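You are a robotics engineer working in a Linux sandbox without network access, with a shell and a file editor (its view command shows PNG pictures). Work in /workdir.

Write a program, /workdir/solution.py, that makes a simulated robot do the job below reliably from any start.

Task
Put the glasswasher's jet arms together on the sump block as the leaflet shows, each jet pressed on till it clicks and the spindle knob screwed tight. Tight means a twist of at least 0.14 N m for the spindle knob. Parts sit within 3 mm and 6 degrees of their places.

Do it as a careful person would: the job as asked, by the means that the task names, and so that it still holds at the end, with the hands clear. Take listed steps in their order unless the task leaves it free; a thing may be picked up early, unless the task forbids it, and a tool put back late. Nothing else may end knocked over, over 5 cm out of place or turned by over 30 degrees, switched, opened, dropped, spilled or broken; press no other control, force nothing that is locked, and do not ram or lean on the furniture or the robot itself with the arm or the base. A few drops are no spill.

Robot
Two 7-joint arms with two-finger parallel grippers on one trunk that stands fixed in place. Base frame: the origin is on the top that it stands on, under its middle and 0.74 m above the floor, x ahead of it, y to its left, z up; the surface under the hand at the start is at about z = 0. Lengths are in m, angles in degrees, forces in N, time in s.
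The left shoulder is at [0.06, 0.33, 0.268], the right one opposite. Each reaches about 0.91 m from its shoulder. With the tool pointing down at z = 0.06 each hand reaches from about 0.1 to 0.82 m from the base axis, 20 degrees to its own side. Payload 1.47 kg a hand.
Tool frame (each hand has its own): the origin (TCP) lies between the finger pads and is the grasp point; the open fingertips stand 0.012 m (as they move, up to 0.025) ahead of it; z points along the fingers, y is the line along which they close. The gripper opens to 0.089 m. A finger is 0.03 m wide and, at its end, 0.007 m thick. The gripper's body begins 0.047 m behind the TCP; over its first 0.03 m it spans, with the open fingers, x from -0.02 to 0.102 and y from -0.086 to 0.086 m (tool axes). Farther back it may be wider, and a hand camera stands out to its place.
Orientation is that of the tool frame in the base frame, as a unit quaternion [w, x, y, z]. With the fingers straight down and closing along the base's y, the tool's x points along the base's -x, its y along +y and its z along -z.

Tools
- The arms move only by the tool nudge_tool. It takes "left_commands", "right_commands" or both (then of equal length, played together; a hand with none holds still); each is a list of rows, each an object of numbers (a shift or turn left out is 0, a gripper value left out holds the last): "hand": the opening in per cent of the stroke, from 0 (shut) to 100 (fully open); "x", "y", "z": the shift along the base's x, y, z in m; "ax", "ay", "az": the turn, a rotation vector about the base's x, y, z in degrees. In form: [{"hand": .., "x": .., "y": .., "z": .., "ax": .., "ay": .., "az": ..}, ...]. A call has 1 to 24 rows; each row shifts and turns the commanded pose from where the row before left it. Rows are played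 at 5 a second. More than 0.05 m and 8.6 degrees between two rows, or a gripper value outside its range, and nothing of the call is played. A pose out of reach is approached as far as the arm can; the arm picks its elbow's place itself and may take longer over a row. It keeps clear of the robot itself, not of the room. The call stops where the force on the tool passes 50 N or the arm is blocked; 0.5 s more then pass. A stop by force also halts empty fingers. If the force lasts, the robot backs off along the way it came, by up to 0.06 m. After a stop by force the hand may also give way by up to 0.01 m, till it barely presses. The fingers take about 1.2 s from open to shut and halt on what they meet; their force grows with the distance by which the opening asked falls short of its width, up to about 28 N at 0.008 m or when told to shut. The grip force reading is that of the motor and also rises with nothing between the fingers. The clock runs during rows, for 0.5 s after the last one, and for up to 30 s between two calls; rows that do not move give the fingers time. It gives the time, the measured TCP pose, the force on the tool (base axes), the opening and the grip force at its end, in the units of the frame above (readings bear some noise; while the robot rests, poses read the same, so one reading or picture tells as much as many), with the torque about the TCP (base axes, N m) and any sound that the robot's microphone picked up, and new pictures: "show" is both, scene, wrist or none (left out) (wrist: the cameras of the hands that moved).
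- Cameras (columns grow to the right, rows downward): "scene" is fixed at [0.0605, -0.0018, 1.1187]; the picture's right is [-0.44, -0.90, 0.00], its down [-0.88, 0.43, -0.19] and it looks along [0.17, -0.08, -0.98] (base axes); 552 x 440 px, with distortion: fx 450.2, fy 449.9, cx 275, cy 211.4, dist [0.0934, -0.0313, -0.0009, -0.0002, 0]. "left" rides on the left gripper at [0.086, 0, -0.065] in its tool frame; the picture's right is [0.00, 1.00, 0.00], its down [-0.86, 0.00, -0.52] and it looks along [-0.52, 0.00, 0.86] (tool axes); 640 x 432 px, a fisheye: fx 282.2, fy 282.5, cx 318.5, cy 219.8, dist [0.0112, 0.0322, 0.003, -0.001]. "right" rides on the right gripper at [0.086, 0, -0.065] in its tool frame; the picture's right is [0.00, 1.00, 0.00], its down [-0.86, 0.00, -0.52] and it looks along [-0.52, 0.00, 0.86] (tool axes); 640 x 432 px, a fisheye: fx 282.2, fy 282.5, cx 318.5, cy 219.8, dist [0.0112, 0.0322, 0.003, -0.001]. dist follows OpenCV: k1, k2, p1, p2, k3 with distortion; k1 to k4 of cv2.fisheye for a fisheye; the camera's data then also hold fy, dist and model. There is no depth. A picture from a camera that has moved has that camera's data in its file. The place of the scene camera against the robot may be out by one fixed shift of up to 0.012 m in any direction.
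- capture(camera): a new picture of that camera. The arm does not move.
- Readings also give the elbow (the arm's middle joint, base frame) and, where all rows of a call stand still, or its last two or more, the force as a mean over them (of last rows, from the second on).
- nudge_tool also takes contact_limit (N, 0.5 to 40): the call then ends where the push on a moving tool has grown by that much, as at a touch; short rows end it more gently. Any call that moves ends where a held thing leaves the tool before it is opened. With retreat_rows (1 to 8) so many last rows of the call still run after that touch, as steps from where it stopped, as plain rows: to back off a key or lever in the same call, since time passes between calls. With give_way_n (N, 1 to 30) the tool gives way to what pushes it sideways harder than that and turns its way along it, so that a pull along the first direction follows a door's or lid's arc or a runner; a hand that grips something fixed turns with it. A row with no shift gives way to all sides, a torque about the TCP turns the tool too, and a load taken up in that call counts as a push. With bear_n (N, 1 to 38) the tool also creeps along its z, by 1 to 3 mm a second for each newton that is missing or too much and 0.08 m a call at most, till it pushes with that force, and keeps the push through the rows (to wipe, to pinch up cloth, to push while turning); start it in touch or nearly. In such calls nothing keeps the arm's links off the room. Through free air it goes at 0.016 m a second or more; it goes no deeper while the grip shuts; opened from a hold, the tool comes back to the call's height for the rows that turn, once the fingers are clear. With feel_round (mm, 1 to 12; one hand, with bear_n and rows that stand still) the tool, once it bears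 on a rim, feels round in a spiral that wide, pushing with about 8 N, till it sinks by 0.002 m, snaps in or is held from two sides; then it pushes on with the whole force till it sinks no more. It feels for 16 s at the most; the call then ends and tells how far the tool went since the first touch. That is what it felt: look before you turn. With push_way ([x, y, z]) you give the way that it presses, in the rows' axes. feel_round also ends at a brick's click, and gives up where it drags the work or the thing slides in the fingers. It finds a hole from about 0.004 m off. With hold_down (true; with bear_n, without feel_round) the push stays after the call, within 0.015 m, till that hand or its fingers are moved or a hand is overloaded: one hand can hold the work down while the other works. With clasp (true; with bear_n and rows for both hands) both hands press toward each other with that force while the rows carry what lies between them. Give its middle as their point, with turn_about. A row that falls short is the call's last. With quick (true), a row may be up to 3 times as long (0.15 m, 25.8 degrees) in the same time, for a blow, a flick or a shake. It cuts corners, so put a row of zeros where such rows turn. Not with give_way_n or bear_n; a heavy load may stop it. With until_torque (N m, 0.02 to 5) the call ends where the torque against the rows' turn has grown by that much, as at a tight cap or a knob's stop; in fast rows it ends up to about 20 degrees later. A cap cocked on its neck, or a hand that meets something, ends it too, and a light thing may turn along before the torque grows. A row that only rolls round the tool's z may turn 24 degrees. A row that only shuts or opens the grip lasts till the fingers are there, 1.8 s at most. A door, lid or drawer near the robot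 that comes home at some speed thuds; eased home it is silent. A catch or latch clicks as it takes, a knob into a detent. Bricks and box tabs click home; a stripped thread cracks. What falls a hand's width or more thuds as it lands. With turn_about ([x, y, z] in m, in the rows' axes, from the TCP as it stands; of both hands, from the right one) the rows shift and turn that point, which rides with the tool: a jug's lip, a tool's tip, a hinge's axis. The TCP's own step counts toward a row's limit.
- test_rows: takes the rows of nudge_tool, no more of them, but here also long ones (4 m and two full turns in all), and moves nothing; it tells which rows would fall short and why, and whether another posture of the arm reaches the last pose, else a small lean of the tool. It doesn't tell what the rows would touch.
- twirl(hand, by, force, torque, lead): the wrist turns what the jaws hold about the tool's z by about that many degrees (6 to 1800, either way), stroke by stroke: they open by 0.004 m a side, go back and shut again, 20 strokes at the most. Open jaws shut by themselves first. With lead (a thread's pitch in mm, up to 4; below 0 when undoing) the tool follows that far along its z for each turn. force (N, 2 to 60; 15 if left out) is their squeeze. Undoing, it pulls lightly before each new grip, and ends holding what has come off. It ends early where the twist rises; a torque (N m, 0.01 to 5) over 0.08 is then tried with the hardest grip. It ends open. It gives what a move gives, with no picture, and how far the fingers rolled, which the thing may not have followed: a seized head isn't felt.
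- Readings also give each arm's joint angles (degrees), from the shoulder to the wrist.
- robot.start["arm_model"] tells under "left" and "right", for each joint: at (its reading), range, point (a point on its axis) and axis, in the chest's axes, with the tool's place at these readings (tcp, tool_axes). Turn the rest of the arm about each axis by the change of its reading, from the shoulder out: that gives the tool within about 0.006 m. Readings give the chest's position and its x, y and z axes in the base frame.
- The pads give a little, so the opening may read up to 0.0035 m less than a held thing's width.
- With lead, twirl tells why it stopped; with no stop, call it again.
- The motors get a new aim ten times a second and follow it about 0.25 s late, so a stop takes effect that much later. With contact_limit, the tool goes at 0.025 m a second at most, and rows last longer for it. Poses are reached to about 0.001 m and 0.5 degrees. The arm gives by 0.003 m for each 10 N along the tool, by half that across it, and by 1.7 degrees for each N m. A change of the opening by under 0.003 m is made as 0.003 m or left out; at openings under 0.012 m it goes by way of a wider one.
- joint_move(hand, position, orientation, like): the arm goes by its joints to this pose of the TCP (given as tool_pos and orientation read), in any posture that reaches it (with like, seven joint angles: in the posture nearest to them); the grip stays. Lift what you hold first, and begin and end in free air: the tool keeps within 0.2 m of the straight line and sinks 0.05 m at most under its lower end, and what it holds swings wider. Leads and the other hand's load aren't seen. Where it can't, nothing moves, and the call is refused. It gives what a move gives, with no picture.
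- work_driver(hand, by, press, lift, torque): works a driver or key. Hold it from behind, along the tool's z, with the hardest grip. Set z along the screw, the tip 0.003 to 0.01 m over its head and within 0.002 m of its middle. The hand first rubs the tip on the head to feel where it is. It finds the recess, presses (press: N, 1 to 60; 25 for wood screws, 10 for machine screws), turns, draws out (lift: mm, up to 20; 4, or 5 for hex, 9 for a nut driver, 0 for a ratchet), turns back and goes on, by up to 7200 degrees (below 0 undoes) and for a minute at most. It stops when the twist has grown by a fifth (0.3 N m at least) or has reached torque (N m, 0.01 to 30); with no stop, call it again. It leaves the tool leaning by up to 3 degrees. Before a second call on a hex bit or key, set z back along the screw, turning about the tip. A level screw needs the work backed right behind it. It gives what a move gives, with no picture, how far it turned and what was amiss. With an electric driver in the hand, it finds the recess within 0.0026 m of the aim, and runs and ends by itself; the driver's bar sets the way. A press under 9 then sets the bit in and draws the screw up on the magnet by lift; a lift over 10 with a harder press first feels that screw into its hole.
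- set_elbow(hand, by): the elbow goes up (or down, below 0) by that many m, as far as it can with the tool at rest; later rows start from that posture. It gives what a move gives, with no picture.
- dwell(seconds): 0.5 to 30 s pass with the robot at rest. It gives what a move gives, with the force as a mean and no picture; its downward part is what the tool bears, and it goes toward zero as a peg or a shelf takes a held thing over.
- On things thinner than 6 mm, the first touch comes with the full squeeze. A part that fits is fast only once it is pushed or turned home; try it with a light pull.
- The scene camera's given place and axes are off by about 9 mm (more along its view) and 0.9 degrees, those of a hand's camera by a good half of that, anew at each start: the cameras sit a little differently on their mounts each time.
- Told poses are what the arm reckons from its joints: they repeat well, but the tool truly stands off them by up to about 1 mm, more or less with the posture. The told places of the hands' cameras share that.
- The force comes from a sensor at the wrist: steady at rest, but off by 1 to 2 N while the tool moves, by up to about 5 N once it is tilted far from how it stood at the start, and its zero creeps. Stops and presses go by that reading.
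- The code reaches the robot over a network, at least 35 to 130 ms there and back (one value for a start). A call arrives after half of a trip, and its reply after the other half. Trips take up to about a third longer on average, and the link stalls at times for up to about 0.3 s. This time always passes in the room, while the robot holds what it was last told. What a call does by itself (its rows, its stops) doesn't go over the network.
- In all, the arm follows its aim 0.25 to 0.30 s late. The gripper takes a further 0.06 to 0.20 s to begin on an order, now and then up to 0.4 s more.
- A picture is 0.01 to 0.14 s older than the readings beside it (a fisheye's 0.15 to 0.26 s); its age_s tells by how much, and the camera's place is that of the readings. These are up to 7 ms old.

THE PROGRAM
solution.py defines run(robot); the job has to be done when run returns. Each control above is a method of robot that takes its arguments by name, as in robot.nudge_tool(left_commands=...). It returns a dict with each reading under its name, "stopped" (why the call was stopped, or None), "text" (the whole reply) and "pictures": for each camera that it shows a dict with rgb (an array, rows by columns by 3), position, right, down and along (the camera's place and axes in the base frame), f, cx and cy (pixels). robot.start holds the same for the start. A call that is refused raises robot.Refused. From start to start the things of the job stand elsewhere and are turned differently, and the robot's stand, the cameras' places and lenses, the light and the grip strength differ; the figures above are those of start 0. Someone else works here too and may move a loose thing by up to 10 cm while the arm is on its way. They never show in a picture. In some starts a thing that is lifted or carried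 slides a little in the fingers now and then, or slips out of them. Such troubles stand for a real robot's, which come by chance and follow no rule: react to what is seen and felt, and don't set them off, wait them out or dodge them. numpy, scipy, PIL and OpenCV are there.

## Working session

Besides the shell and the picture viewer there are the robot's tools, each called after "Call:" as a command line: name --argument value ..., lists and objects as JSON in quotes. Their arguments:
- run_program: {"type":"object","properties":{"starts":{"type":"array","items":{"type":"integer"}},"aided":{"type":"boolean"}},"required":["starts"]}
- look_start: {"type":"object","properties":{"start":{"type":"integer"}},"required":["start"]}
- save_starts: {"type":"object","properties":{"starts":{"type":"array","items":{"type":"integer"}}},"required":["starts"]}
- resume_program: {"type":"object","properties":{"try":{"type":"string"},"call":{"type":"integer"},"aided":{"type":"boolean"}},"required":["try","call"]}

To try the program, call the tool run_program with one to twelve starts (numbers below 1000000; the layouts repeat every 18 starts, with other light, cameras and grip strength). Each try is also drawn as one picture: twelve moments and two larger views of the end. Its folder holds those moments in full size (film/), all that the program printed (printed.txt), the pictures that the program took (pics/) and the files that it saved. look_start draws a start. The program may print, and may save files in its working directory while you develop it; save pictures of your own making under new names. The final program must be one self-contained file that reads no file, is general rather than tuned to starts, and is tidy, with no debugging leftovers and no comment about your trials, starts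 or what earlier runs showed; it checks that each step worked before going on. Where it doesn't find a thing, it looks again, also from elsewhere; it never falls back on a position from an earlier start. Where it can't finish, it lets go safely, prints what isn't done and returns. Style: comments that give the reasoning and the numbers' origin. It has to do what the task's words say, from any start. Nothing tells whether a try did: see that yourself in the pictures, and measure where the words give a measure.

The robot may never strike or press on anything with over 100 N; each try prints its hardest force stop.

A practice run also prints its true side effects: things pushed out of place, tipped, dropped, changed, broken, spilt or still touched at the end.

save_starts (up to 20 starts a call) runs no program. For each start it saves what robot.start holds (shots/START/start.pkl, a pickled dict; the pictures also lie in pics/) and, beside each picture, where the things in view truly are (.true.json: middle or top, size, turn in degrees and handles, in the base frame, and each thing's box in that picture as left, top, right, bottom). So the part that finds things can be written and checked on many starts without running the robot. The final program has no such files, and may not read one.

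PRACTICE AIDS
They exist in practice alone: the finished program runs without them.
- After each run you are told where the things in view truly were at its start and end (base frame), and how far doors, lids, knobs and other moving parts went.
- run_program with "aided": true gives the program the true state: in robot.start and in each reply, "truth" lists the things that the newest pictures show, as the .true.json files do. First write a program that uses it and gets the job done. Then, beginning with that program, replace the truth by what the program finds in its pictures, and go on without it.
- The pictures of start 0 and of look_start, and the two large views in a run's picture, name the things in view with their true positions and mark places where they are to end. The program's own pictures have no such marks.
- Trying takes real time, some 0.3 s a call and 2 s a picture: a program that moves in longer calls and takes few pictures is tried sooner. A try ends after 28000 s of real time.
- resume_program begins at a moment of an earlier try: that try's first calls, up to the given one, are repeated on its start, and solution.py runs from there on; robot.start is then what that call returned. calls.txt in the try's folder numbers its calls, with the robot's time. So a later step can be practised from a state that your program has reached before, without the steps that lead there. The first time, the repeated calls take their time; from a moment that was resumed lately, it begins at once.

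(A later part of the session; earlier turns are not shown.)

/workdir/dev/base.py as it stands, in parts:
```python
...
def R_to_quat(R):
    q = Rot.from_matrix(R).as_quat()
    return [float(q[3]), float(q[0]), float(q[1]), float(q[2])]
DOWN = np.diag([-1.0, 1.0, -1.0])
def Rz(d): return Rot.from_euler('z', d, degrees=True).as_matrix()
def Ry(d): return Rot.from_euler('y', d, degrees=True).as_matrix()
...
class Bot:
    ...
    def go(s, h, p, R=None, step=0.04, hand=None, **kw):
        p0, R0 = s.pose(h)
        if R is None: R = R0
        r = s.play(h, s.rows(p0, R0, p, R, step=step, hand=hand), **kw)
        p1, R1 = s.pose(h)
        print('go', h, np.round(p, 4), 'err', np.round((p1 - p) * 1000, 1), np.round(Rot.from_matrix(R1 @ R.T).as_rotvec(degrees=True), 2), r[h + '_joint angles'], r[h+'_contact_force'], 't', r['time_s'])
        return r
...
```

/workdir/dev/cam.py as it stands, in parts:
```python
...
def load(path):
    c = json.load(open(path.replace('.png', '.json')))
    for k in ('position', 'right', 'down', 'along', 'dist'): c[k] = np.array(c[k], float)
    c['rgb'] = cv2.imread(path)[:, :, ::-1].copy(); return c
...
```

```bash
cd /workdir; grep -v '^right_\|^chest' runs/004_start0/printed.txt | head -100 | cut -c1-260
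```

```text
go left [0.3  0.05 0.2 ] err [0.  0.4 0.2] [ 0.11 -0.11 -0.11] [48.8, -17.6, 0.6, 139.7, 0.0, 58.0, -130.7] [-0.2, 0.2, 0.2] t 1.4
time_s: 1.4
left_tool_pos: [0.3, 0.0504, 0.2002]
left_orientation: [0.001, 0.001, 1.0, 0.001]
left_contact_force: [-0.2, 0.2, 0.2]
left_torque: [-0.03, -0.02, 0.0]
left_width: 0.0887
left_grasp_force: 0.0
left_joint angles: [48.8, -17.6, 0.6, 139.7, 0.0, 58.0, -130.7]
left_elbow: [0.0339, 0.3592, 0.5631]
left joints allow a turn about the tool's z of: [50.0, -350.0]
dict_keys(['stopped', 'text', 'time_s', 'left_tool_pos', 'left_orientation', 'left_contact_force', 'left_torque', 'left_width', 'left_grasp_force', 'left_joint angles', 'left_elbow', 'right_tool_pos', 'right_orientation', 'right_contact_force', 'right_torque',
dwell [0.3001, 0.0504, 0.2002] [0.001, 0.001, 1.0, 0.0] 0.0887 0.1 [0.1, 0.1, 0.2] 2.5 None
dwell [0.3001, 0.0504, 0.2002] [0.001, 0.001, 1.0, 0.0] 0.0887 0.1 [0.1, 0.0, 0.1] 4.1 None
zero [0.3001, 0.0504, 0.2002] [0.001, 0.001, 1.0, 0.0] 0.0887 0.0 [0.0, 0.0, 0.0] 4.9 None
zero [0.3001, 0.0504, 0.2002] [0.001, 0.001, 1.0, 0.0] 0.0887 0.1 [0.0, 0.0, 0.1] 5.7 None
x+.3 [0.3001, 0.0504, 0.2002] [0.001, 0.001, 1.0, 0.0] 0.0887 0.0 [0.2, 0.1, 0.1] 6.6 None
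x+.3 [0.3001, 0.0504, 0.2002] [0.001, 0.001, 1.0, 0.0] 0.0887 0.1 [0.0, 0.1, 0.1] 7.4 None
x+.3 [0.301, 0.0499, 0.2001] [0.001, 0.001, 1.0, 0.0] 0.0887 0.1 [0.1, 0.0, 0.1] 8.2 None
x+.3 [0.3009, 0.05, 0.2001] [0.001, 0.001, 1.0, 0.0] 0.0887 0.1 [0.0, 0.0, 0.1] 9.1 None
x+.3 [0.3009, 0.05, 0.2001] [0.001, 0.001, 1.0, 0.0] 0.0887 0.1 [0.0, -0.1, 0.2] 9.9 None
y-.5 [0.3009, 0.05, 0.2001] [0.001, 0.001, 1.0, 0.0] 0.0887 0.1 [0.1, -0.2, 0.2] 10.7 None
y-.5 [0.302, 0.0493, 0.2002] [0.001, 0.001, 1.0, 0.0] 0.0887 0.1 [0.0, -0.2, 0.1] 11.5 None
y-.5 [0.3013, 0.0484, 0.2002] [0.001, 0.001, 1.0, 0.0] 0.0887 0.1 [0.0, 0.1, 0.1] 12.3 None
y-.5 [0.3014, 0.0485, 0.2001] [0.001, 0.001, 1.0, 0.0] 0.0887 0.1 [0.1, 0.1, 0.1] 13.2 None
y-.5 [0.3012, 0.0474, 0.2002] [0.001, 0.001, 1.0, 0.0] 0.0887 0.0 [0.2, 0.0, 0.0] 14.0 None
x+80 [0.3824, 0.0478, 0.2001] [-0.001, 0.001, 1.0, 0.001] 0.0887 0.0 [-0.2, 0.1, -0.1] 15.0 None
x-80 [0.3012, 0.0475, 0.1998] [0.002, 0.001, 1.0, 0.0] 0.0887 0.0 [0.2, -0.2, 0.0] 16.2 None
x+80 [0.3817, 0.048, 0.1998] [0.0, 0.0, 1.0, 0.0] 0.0887 0.0 [0.2, 0.0, 0.1] 17.3 None
x-80 [0.3011, 0.048, 0.2004] [0.003, 0.001, 1.0, 0.0] 0.0887 0.0 [-0.1, 0.2, 0.4] 18.3 None
x+80 [0.3806, 0.0474, 0.2004] [0.001, 0.001, 1.0, 0.0] 0.0887 0.0 [0.1, -0.1, -0.1] 20.1 None
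x-80 [0.3013, 0.047, 0.2002] [0.001, 0.001, 1.0, 0.0] 0.0887 0.1 [0.3, -0.1, -0.2] 22.0 None
z-40 [0.3023, 0.0475, 0.16] [0.0, 0.001, 1.0, 0.001] 0.0887 0.1 [0.1, -0.2, 0.2] 23.0 None
z+40 [0.3015, 0.0474, 0.2007] [0.001, 0.001, 1.0, 0.0] 0.0887 0.0 [0.1, -0.1, 0.0] 24.1 None
z-40 [0.3016, 0.0477, 0.16] [0.0, 0.001, 1.0, 0.001] 0.0887 0.0 [0.0, -0.2, -0.2] 25.2 None
z+40 [0.3015, 0.0474, 0.2005] [0.001, 0.001, 1.0, 0.0] 0.0887 0.1 [0.0, 0.0, 0.0] 26.2 None
z-40 [0.3018, 0.0471, 0.1609] [0.0, 0.001, 1.0, 0.001] 0.0887 0.0 [0.2, -0.2, 0.2] 27.2 None
z+40 [0.3017, 0.0474, 0.2007] [0.001, 0.001, 1.0, 0.0] 0.0887 0.1 [-0.2, -0.1, 0.1] 28.2 None
az60 [0.3016, 0.0474, 0.2004] [0.0, -0.503, 0.864, 0.0] 0.0887 0.1 [0.1, -0.2, 0.1] 29.5 None
az-60 [0.3016, 0.0475, 0.2007] [0.001, 0.0, 1.0, 0.0] 0.0887 0.1 [0.2, -0.1, 0.2] 30.8 None
az60 [0.3014, 0.0472, 0.2005] [0.0, -0.5, 0.866, -0.001] 0.0887 0.1 [-0.2, 0.2, 0.1] 32.1 None
az-60 [0.3015, 0.0471, 0.2007] [0.001, 0.002, 1.0, -0.001] 0.0887 0.1 [-0.1, -0.3, 0.2] 33.3 None
go left [0.3  0.05 0.04] err [0.9 0.8 0.1] [0.23 0.23 0.  ] [48.3, 3.4, 0.9, 149.6, -0.1, 27.3, -130.7] [-0.1, -0.2, 0.4] t 35.0
hand 100 [0.3004, 0.0501, 0.0402] [-0.001, 0.0, 1.0, 0.001] 0.0887 0.1 [0.0, -0.1, 0.3] 35.8 None
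touch [0.3003, 0.0499, 0.0123] [-0.001, 0.0, 1.0, 0.001] 0.0887 0.0 [0.1, 0.1, 0.6] 39.8 stopped in row 16 (left hand): the force on the tool changed by as much as was asked; the commanded pose now lies on the row's line, as far along as the tool got
time_s: 39.8
left_tool_pos: [0.3003, 0.0499, 0.0123]
left_orientation: [-0.001, 0.0, 1.0, 0.001]
left_contact_force: [0.1, 0.1, 0.6]
left_torque: [0.0, 0.02, 0.0]
left_width: 0.0887
left_grasp_force: 0.0
left_joint angles: [48.1, 8.7, 1.2, 149.9, -0.5, 21.6, -130.3]
left_elbow: [0.1229, 0.2579, 0.55]
left joints allow a turn about the tool's z of: [50.0, -350.0]
stopped in row 16 (left hand): the force on the tool changed by as much as was asked; the commanded pose now lies on the row's line, as far along as the tool got
dwell [0.3003, 0.0499, 0.0123] [-0.001, 0.0, 1.0, 0.001] 0.0887 0.0 [-0.1, 0.2, 0.5] 40.8 None
go left [0.3  0.05 0.04] err [-0.4  0.9  0. ] [ 0.11  0.11 -0.11] [47.7, 3.2, 1.6, 150.0, -0.3, 26.9, -130.5] [-0.2, 0.1, 0.1] t 41.7
hand 80 [0.3005, 0.0508, 0.0403] [-0.001, -0.002, 1.0, 0.001] 0.0708 0.0 [-0.1, -0.2, 0.1] 42.9 None
touch [0.3001, 0.0502, 0.0185] [-0.001, -0.002, 1.0, 0.001] 0.0708 0.0 [-0.1, 0.5, 1.6] 46.1 stopped in row 13 (left hand): the force on the tool changed by as much as was asked; the commanded pose now lies on the row's line, as far along as the tool got
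dwell [0.3001, 0.0502, 0.0185] [-0.001, -0.002, 1.0, 0.001] 0.0708 0.1 [-0.1, 0.4, 1.3] 47.2 None
go left [0.3  0.05 0.04] err [-0.4  0.7 -0.4] [0.11 0.   0.23] [47.3, 3.3, 2.1, 150.0, -0.3, 26.8, -130.2] [0.1, -0.1, -0.3] t 48.0
hand 60 [0.2997, 0.0502, 0.0396] [-0.001, -0.002, 1.0, 0.001] 0.0528 0.1 [0.1, -0.1, 0.1] 49.2 None
touch [0.3, 0.05, 0.0224] [0.0, -0.002, 1.0, 0.001] 0.0528 0.0 [-0.4, 0.2, 1.2] 52.0 stopped in row 11 (left hand): the force on the tool changed by as much as was asked; the commanded pose now lies on the row's line, as far along as the tool got
dwell [0.3, 0.05, 0.0224] [0.0, -0.002, 1.0, 0.001] 0.0528 0.2 [0.0, 0.0, 0.6] 53.1 None
go left [0.3  0.05 0.04] err [-0.2  0.   0.5] [-0.11 -0.11 -0.34] [46.8, 3.1, 2.5, 150.0, -0.4, 26.7, -130.6] [-0.1, 0.1, 0.4] t 53.9
hand 50 [0.2999, 0.0503, 0.0395] [0.001, 0.003, 1.0, -0.001] 0.0441 0.0 [0.0, 0.3, 0.2] 55.1 None
touch [0.3, 0.0499, 0.0237] [0.001, 0.003, 1.0, -0.001] 0.0441 0.0 [-0.1, -0.1, 0.6] 57.8 stopped in row 10 (left hand): the force on the tool changed by as much as was asked; the commanded pose now lies on the row's line, as far along as the tool got
dwell [0.2999, 0.0499, 0.0237] [0.001, 0.003, 1.0, -0.001] 0.0441 0.0 [0.0, -0.1, 0.6] 58.9 None
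go left [0.3  0.05 0.04] err [0.3 0.1 0.4] [-0.11 -0.11  0.23] [46.5, 3.2, 2.8, 150.0, -0.4, 26.6, -130.1] [0.1, -0.1, -0.1] t 59.8
hand 40 [0.2995, 0.0504, 0.0402] [0.001, -0.002, 1.0, -0.001] 0.036 0.1 [-0.2, -0.1, 0.0] 60.9 None
touch [0.2999, 0.0503, 0.0244] [0.001, -0.002, 1.0, -0.001] 0.036 0.1 [-0.2, -0.1, 0.6] 63.5 stopped in row 10 (left hand): the force on the tool changed by as much as was asked; the commanded pose now lies on the row's line, as far along as the tool got
dwell [0.2998, 0.0504, 0.0244] [0.001, -0.002, 1.0, -0.001] 0.036 0.0 [0.0, -0.1, 0.4] 64.6 None
go left [0.3  0.05 0.04] err [ 0.4 -0.2 -0.1] [ 0.    0.11 -0.11] [46.1, 3.4, 3.2, 149.7, -0.2, 26.9, -130.7] [0.3, -0.4, 0.2] t 65.4
hand 30 [0.3003, 0.0499, 0.0397] [-0.002, 0.001, 1.0, 0.0] 0.0267 0.1 [0.0, 0.1, 0.3] 66.6 None
touch [0.3003, 0.0495, 0.025] [-0.002, 0.001, 1.0, 0.0] 0.0267 0.1 [-0.4, 0.5, 1.1] 69.2 stopped in row 10 (left hand): the force on the tool changed by as much as was asked; the commanded pose now lies on the row's line, as far along as the tool got
dwell [0.3003, 0.0495, 0.025] [-0.002, 0.001, 1.0, 0.0] 0.0267 0.0 [-0.3, 0.0, 0.3] 70.3 None
go left [0.3  0.05 0.04] err [-0.2  0.1  0.2] [ 0.    0.11 -0.11] [45.8, 3.3, 3.5, 149.9, -0.2, 27.0, -130.6] [-0.1, -0.2, 0.0] t 71.1
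hand 20 [0.2998, 0.0501, 0.0401] [-0.002, 0.001, 1.0, 0.0] 0.018 0.1 [0.0, -0.1, 0.0] 72.3 None
touch [0.3, 0.0505, 0.0254] [-0.002, 0.001, 1.0, 0.0] 0.018 0.1 [-0.1, -0.4, 0.6] 74.9 stopped in row 9 (left hand): the force on the tool changed by as much as was asked; the commanded pose now lies on the row's line, as far along as the tool got
dwell [0.3, 0.0505, 0.0254] [-0.002, 0.001, 1.0, 0.0] 0.018 0.1 [-0.2, -0.2, 0.5] 76.0 None
go left [0.3  0.05 0.04] err [-0.9  0.2 -0.1] [-0.23 -0.34 -0.11] [45.6, 3.0, 3.8, 150.4, -0.7, 26.3, -130.1] [-0.3, 0.2, 0.2] t 76.8
hand 0 [0.2994, 0.05, 0.0399] [0.003, 0.001, 1.0, -0.002] 0.0 22.6 [-0.3, 0.1, 0.1] 78.0 None
touch [0.2997, 0.0494, 0.0244] [0.002, 0.001, 1.0, -0.002] 0.0 22.8 [-0.3, 0.2, 0.8] 80.7 stopped in row 10 (left hand): the force on the tool changed by as much as was asked; the commanded pose now lies on the row's line, as far along as the tool got
dwell [0.2997, 0.0494, 0.0244] [0.003, 0.001, 1.0, -0.002] 0.0 23.2 [-0.2, 0.3, 0.7] 81.8 None
go left [0.3  0.05 0.04] err [-0.2  0.3  0.1] [0.   0.23 0.46] [45.1, 3.2, 4.2, 149.9, -0.3, 27.0, -130.1] [0.1, 0.0, -0.1] t 82.6
{'stopped': None, 'text': 'left hand would fall short: row 2, 3 (row 2: joint 4 at its end (1 is at the shoulder); short by 0.156 m and 0.0 degrees; no clear posture reaches the last pose from here)', 'left hand would fall short': 'row 2, 3 (row 2: joint 4 at 
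{'stopped': None, 'text': 'every row is in reach', 'every row is in reach': '', 'pictures': {}}
go left [0.3  0.05 0.25] err [-0.5  0.9  0.3] [ 0.23 -0.46 -0.34] [45.0, -20.7, 4.2, 133.8, 1.0, 66.7, -131.8] [-0.4, 0.0, 0.0] t 84.6
time_s: 86.8
left_tool_pos: [0.3002, 0.1999, 0.2501]
left_orientation: [0.002, 0.867, -0.499, -0.001]
left_contact_force: [-0.1, 0.3, 0.4]
left_torque: [-0.04, -0.04, 0.0]
left_width: 0.0887
left_grasp_force: 0.1
left_joint angles: [-20.4, -53.0, 36.0, 146.3, 28.4, 82.0, -61.1]
left_elbow: [-0.125, 0.2281, 0.4781]
refused it found no way there; nothing moved
dict_keys(['stopped', 'text', 'time_s', 'left_tool_pos', 'left_orientation', 'left_contact_force', 'left_mean force', 'left_torque', 'left_width', 'left_grasp_force', 'left_joint angles', 'left_elbow', 'right_tool_pos', 'right_orientation', 'right_contact_forc
```

```bash
cd /workdir; python3 -c "
import cv2,numpy as np,pickle,glob
ims=[]
for f in sorted(glob.glob('runs/004_start0/snap*'))[::2]+sorted(glob.glob('runs/004_start0/snap*'))[-1:]:
    im=pickle.load(open(f,'rb'))['pictures']['left']['rgb'][:,:,::-1]
    im=(255*(im/255.)**0.6).astype(np.uint8)
    ims.append(im[232:,:])
ims=[cv2.resize(i,None,fx=1.4,fy=1.4,interpolation=cv2.INTER_CUBIC) for i in ims]
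ims.append(ims[0]*0)
cv2.imwrite('view/a.png',np.vstack([np.hstack(ims[2*k:2*k+2]) for k in range(3)]))
"
```

```text
(no output)
```

View /workdir/view/a.png

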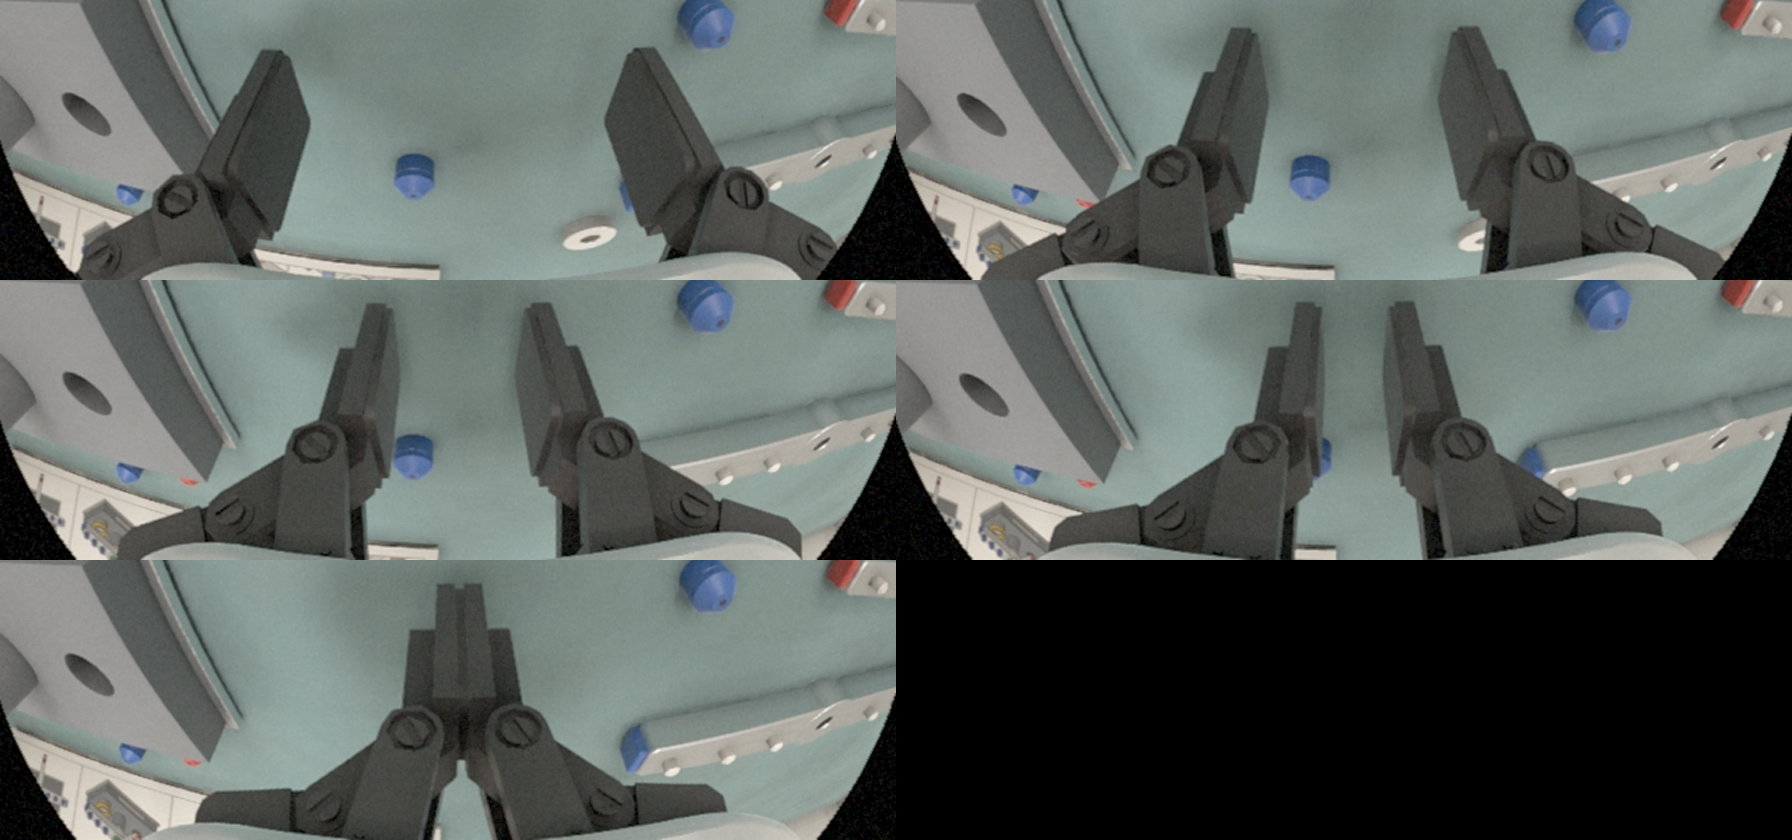

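```bash
cd /workdir; cat > dev/kin.py <<'EOF'
class Kin:
    def __init__(s, start, side):
        m = start['arm_model'][side]
        A = np.array(start['chest axes'], float).T; o = np.array(start['chest position'], float)
        s.at = np.radians(m['at']); s.lim = np.radians(m['range'])
        s.pt = np.array(m['point']) @ A.T + o
        ax = np.array(m['axis']) @ A.T; s.ax = ax / np.linalg.norm(ax, axis=1, keepdims=True)
        s.tcp = A @ np.array(m['tcp']) + o
        s.R = Rot.from_matrix(A @ np.array(m['tool_axes']).T).as_matrix()
    def fk(s, q):
        R = np.eye(3); t = np.zeros(3); P = []; W = []
        turns = Rot.from_rotvec(s.ax * (q - s.at)[:, None]).as_matrix()
        for i in range(7):
            P.append(R @ s.pt[i] + t); W.append(R @ s.ax[i])
            R = R @ turns[i]; t = P[-1] - R @ s.pt[i]
        return R @ s.tcp + t, R @ s.R, np.array(P), np.array(W)
    def ik(s, p, R, seed, margin=4.0, pull=None):
        q = np.array(seed, float); lo = s.lim[:, 0] + np.radians(margin); hi = s.lim[:, 1] - np.radians(margin)
        for it in range(80):
            t, Rt, P, W = s.fk(q)
            e = np.r_[p - t, 0.2 * Rot.from_matrix(R @ Rt.T).as_rotvec()]
            if np.linalg.norm(e) < 2e-4: return q
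            J = np.vstack([np.cross(W, t - P).T, 0.2 * W.T])
            free = np.ones(7, bool)
            for _ in range(3):
                Jf = J * free
                dq = Jf.T @ np.linalg.solve(Jf @ Jf.T + 1e-4 * np.eye(6), e)
                out = ((q <= lo) & (dq < 0)) | ((q >= hi) & (dq > 0))
                if not out.any(): break
                free &= ~out
            q = np.clip(q + dq * min(1, 0.3 / np.abs(dq).max()), lo, hi)
        return None
    def planar(s, p, R):
        sh = s.pt[1]; az = math.atan2(p[1] - sh[1], p[0] - sh[0])
        q = np.radians([0, -20, 0, 130, 0, 65, 0.0])
        t = s.fk(q)[0]; az0 = math.atan2(t[1] - sh[1], t[0] - sh[0])
        q[0] = ((az - az0 + np.pi) % (2 * np.pi) - np.pi) * np.sign(s.ax[0][2])
        _, Rt, _, W = s.fk(q)
        q[6] = np.clip(Rot.from_matrix(R @ Rt.T).as_rotvec() @ W[6], -3.0, 3.0)
        return s.ik(np.array(p, float), R, q)
EOF
cat > dev/t.py <<'EOF'
exec(open('dev/base.py').read()); exec(open('dev/kin.py').read())
for i in (0,1,13):
    st=pickle.load(open(f'shots/{i}/start.pkl','rb'))
    for h in ('left','right'):
        k=Kin(st,h)
        t,R,P,W=k.fk(np.zeros(7)); print(h,np.round(t,4),np.round(P,4).tolist(),np.round(W,3).tolist(), np.round(R,3).tolist()) if i==0 else print(np.round(t,4))
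st=pickle.load(open(f'shots/0/start.pkl','rb')); k=Kin(st,'left')
print(k.fk(np.radians([-20.4, -53.0, 36.0, 146.3, 28.4, 82.0, -61.1]))[0], k.fk(np.radians([48.1, 8.7, 1.2, 149.9, -0.5, 21.6, -130.3]))[0])
for h,p in (('left',[.32,-.17,.2]),('right',[.32,-.17,.2]),('right',[.2,-.33,.025]),('right',[.17,-.29,.025])):
    k=Kin(st,h)
    for y in (0,90,180,-90):
        q=k.planar(p,Rz(y)@DOWN); print(h,p,y,None if q is None else np.round(np.degrees(q)))
EOF
python3 dev/t.py
```

```text
left [-0.0411  0.3299  1.1504] [[0.06, 0.3298, 0.2681], [0.06, 0.3298, 0.2681], [0.06, 0.3298, 0.5611], [0.1125, 0.3298, 0.5611], [0.035, 0.3298, 0.9036], [0.035, 0.3298, 0.9036], [-0.041, 0.3299, 1.0006]] [[0.0, 0.0, -1.0], [-0.0, 1.0, 0.0], [0.0, 0.0, -1.0], [-0.0, 1.0, -0.0], [0.0, -0.0, -1.0], [-0.0, 1.0, -0.0], [0.0, -0.0, -1.0]] [[-1.0, 0.0, -0.0], [-0.0, -1.0, 0.0], [-0.0, 0.0, 1.0]]
right [-0.0409 -0.3301  1.1504] [[0.06, -0.3302, 0.2681], [0.06, -0.3302, 0.2681], [0.06, -0.3302, 0.5612], [0.1125, -0.3302, 0.5611], [0.035, -0.3302, 0.9036], [0.035, -0.3302, 0.9036], [-0.041, -0.3301, 1.0006]] [[0.0, 0.0, 1.0], [-0.0, 1.0, 0.0], [0.0, 0.0, 1.0], [0.0, 1.0, -0.0], [0.0, 0.0, 1.0], [-0.0, 1.0, 0.0], [0.0, 0.0, 1.0]] [[-1.0, -0.0, 0.0], [0.0, -1.0, 0.0], [0.0, 0.0, 1.0]]
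[-0.041   0.33    1.1502]
[-0.0411 -0.3299  1.1502]
[-0.0411  0.3299  1.1502]
[-0.0412 -0.33    1.1503]
[0.30008194 0.19972227 0.25015572] [0.29994801 0.05004372 0.01219268]
left [0.32, -0.17, 0.2] 0 [  63.   19.   -0.   97.    0.   64. -117.]
left [0.32, -0.17, 0.2] 90 [ 63.  19.  -0.  97.   0.  64. -27.]
left [0.32, -0.17, 0.2] 180 [63. 19. -0. 97.  0. 64. 63.]
left [0.32, -0.17, 0.2] -90 [ 63.  19.  -0.  97.   0.  64. 153.]
right [0.32, -0.17, 0.2] 0 [  32.  -31.   -0.  150.   -0.   61. -148.]
right [0.32, -0.17, 0.2] 90 [ 32. -31.   0. 150.   0.  61. 122.]
right [0.32, -0.17, 0.2] 180 [ 32. -31.   0. 150.  -0.  61.  32.]
right [0.32, -0.17, 0.2] -90 [ 32. -31.   0. 150.  -0.  61. -58.]
right [0.2, -0.33, 0.025] 0 None
right [0.2, -0.33, 0.025] 90 None
right [0.2, -0.33, 0.025] 180 None
right [0.2, -0.33, 0.025] -90 None
right [0.17, -0.29, 0.025] 0 None
right [0.17, -0.29, 0.025] 90 None
right [0.17, -0.29, 0.025] 180 None
right [0.17, -0.29, 0.025] -90 None
```

```bash
cd /workdir; cat >> dev/base.py <<'EOF'
    def jm(s, h, p, R, kin):
        q = kin.planar(np.array(p, float), R)
        try:
            s.last = s.r.joint_move(hand=h, position=[float(v) for v in p], orientation=R_to_quat(R), **({} if q is None else dict(like=[float(v) for v in np.degrees(q)])))
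            print('jm', h, p, None if q is None else np.round(np.degrees(q)), s.last[h + '_joint angles'], s.last['stopped'], s.last['time_s'])
            return True
        except s.r.Refused as e:
            print('jm refused', h, p, e); return False
    def shot(s, h, tag=''):
        s.last = r = s.r.nudge_tool(**{h + '_commands': [{}, {}]}, show='none')
        c = s.r.capture(camera=h)
        r = dict(r); r['pictures'] = c['pictures']
        pickle.dump(r, open(f'snap_{s.n:03d}_{h}{tag}.pkl', 'wb')); s.n += 1
EOF
cat > dev/e3.py <<'EOF'
def run(robot):
    b = Bot(robot); K = {h: Kin(robot.start, h) for h in ('left', 'right')}
    park = {'left': [0.35, 0.40, 0.30], 'right': [0.33, -0.52, 0.30]}
    for h in K: b.jm(h, park[h], Rz(90 if h == 'left' else -90) @ DOWN, K[h])
    for h in K:
        for p, yaw, tilt in [([.42, -.14, .28], 0, 0), ([.46, -.14, .22], 0, -30), ([.42, -.2, .25], 40, -15), ([.42, -.05, .25], -40, -15), ([.46, -.15, .33], 90, 0), ([.46, -.1, .33], -90, 0),
                             ([.45, -.14, .34], 180, 20), ([.33, -.15, .24], 0, 0), ([.33, -.15, .24], 90, 0), ([.33, -.15, .24], -90, 0), ([.33, -.15, .24], 180, 0), ([.40, -.12, .36], 0, -10)]:
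            if b.jm(h, p, Rz(yaw) @ Ry(tilt) @ DOWN, K[h]): b.shot(h, '_ba')
        p = [0.25, 0.0, 0.24]
        b.jm(h, p, Rz(0) @ DOWN, K[h])
        b.go(h, [0.25, 0.05, 0.10], DOWN)
        for op in (100, 60, 25):
            b.last = robot.nudge_tool(**{h + '_commands': [{'hand': op}]})
            b.shot(h, f'_op{op}')
        b.go(h, p, DOWN, hand=100)
        b.jm(h, park[h], Rz(90 if h == 'left' else -90) @ DOWN, K[h])
    if abs(robot.start['left_tool_pos'][0] - 0.3784) < 1e-3:
        b.jm('left', [0.33, 0.12, 0.33], Rz(-90) @ Ry(-55) @ DOWN, K['left'])
        for yaw in (0, -90):
            b.jm('right', [0.33, -0.12, 0.25], Rz(yaw) @ DOWN, K['right'])
            for op in (100, 30):
                b.last = robot.nudge_tool(right_commands=[{'hand': op}])
                b.shot('left', f'_grip{yaw}_{op}')
EOF
cat dev/base.py dev/kin.py dev/e3.py > solution.py
```

```text
(no output)
```

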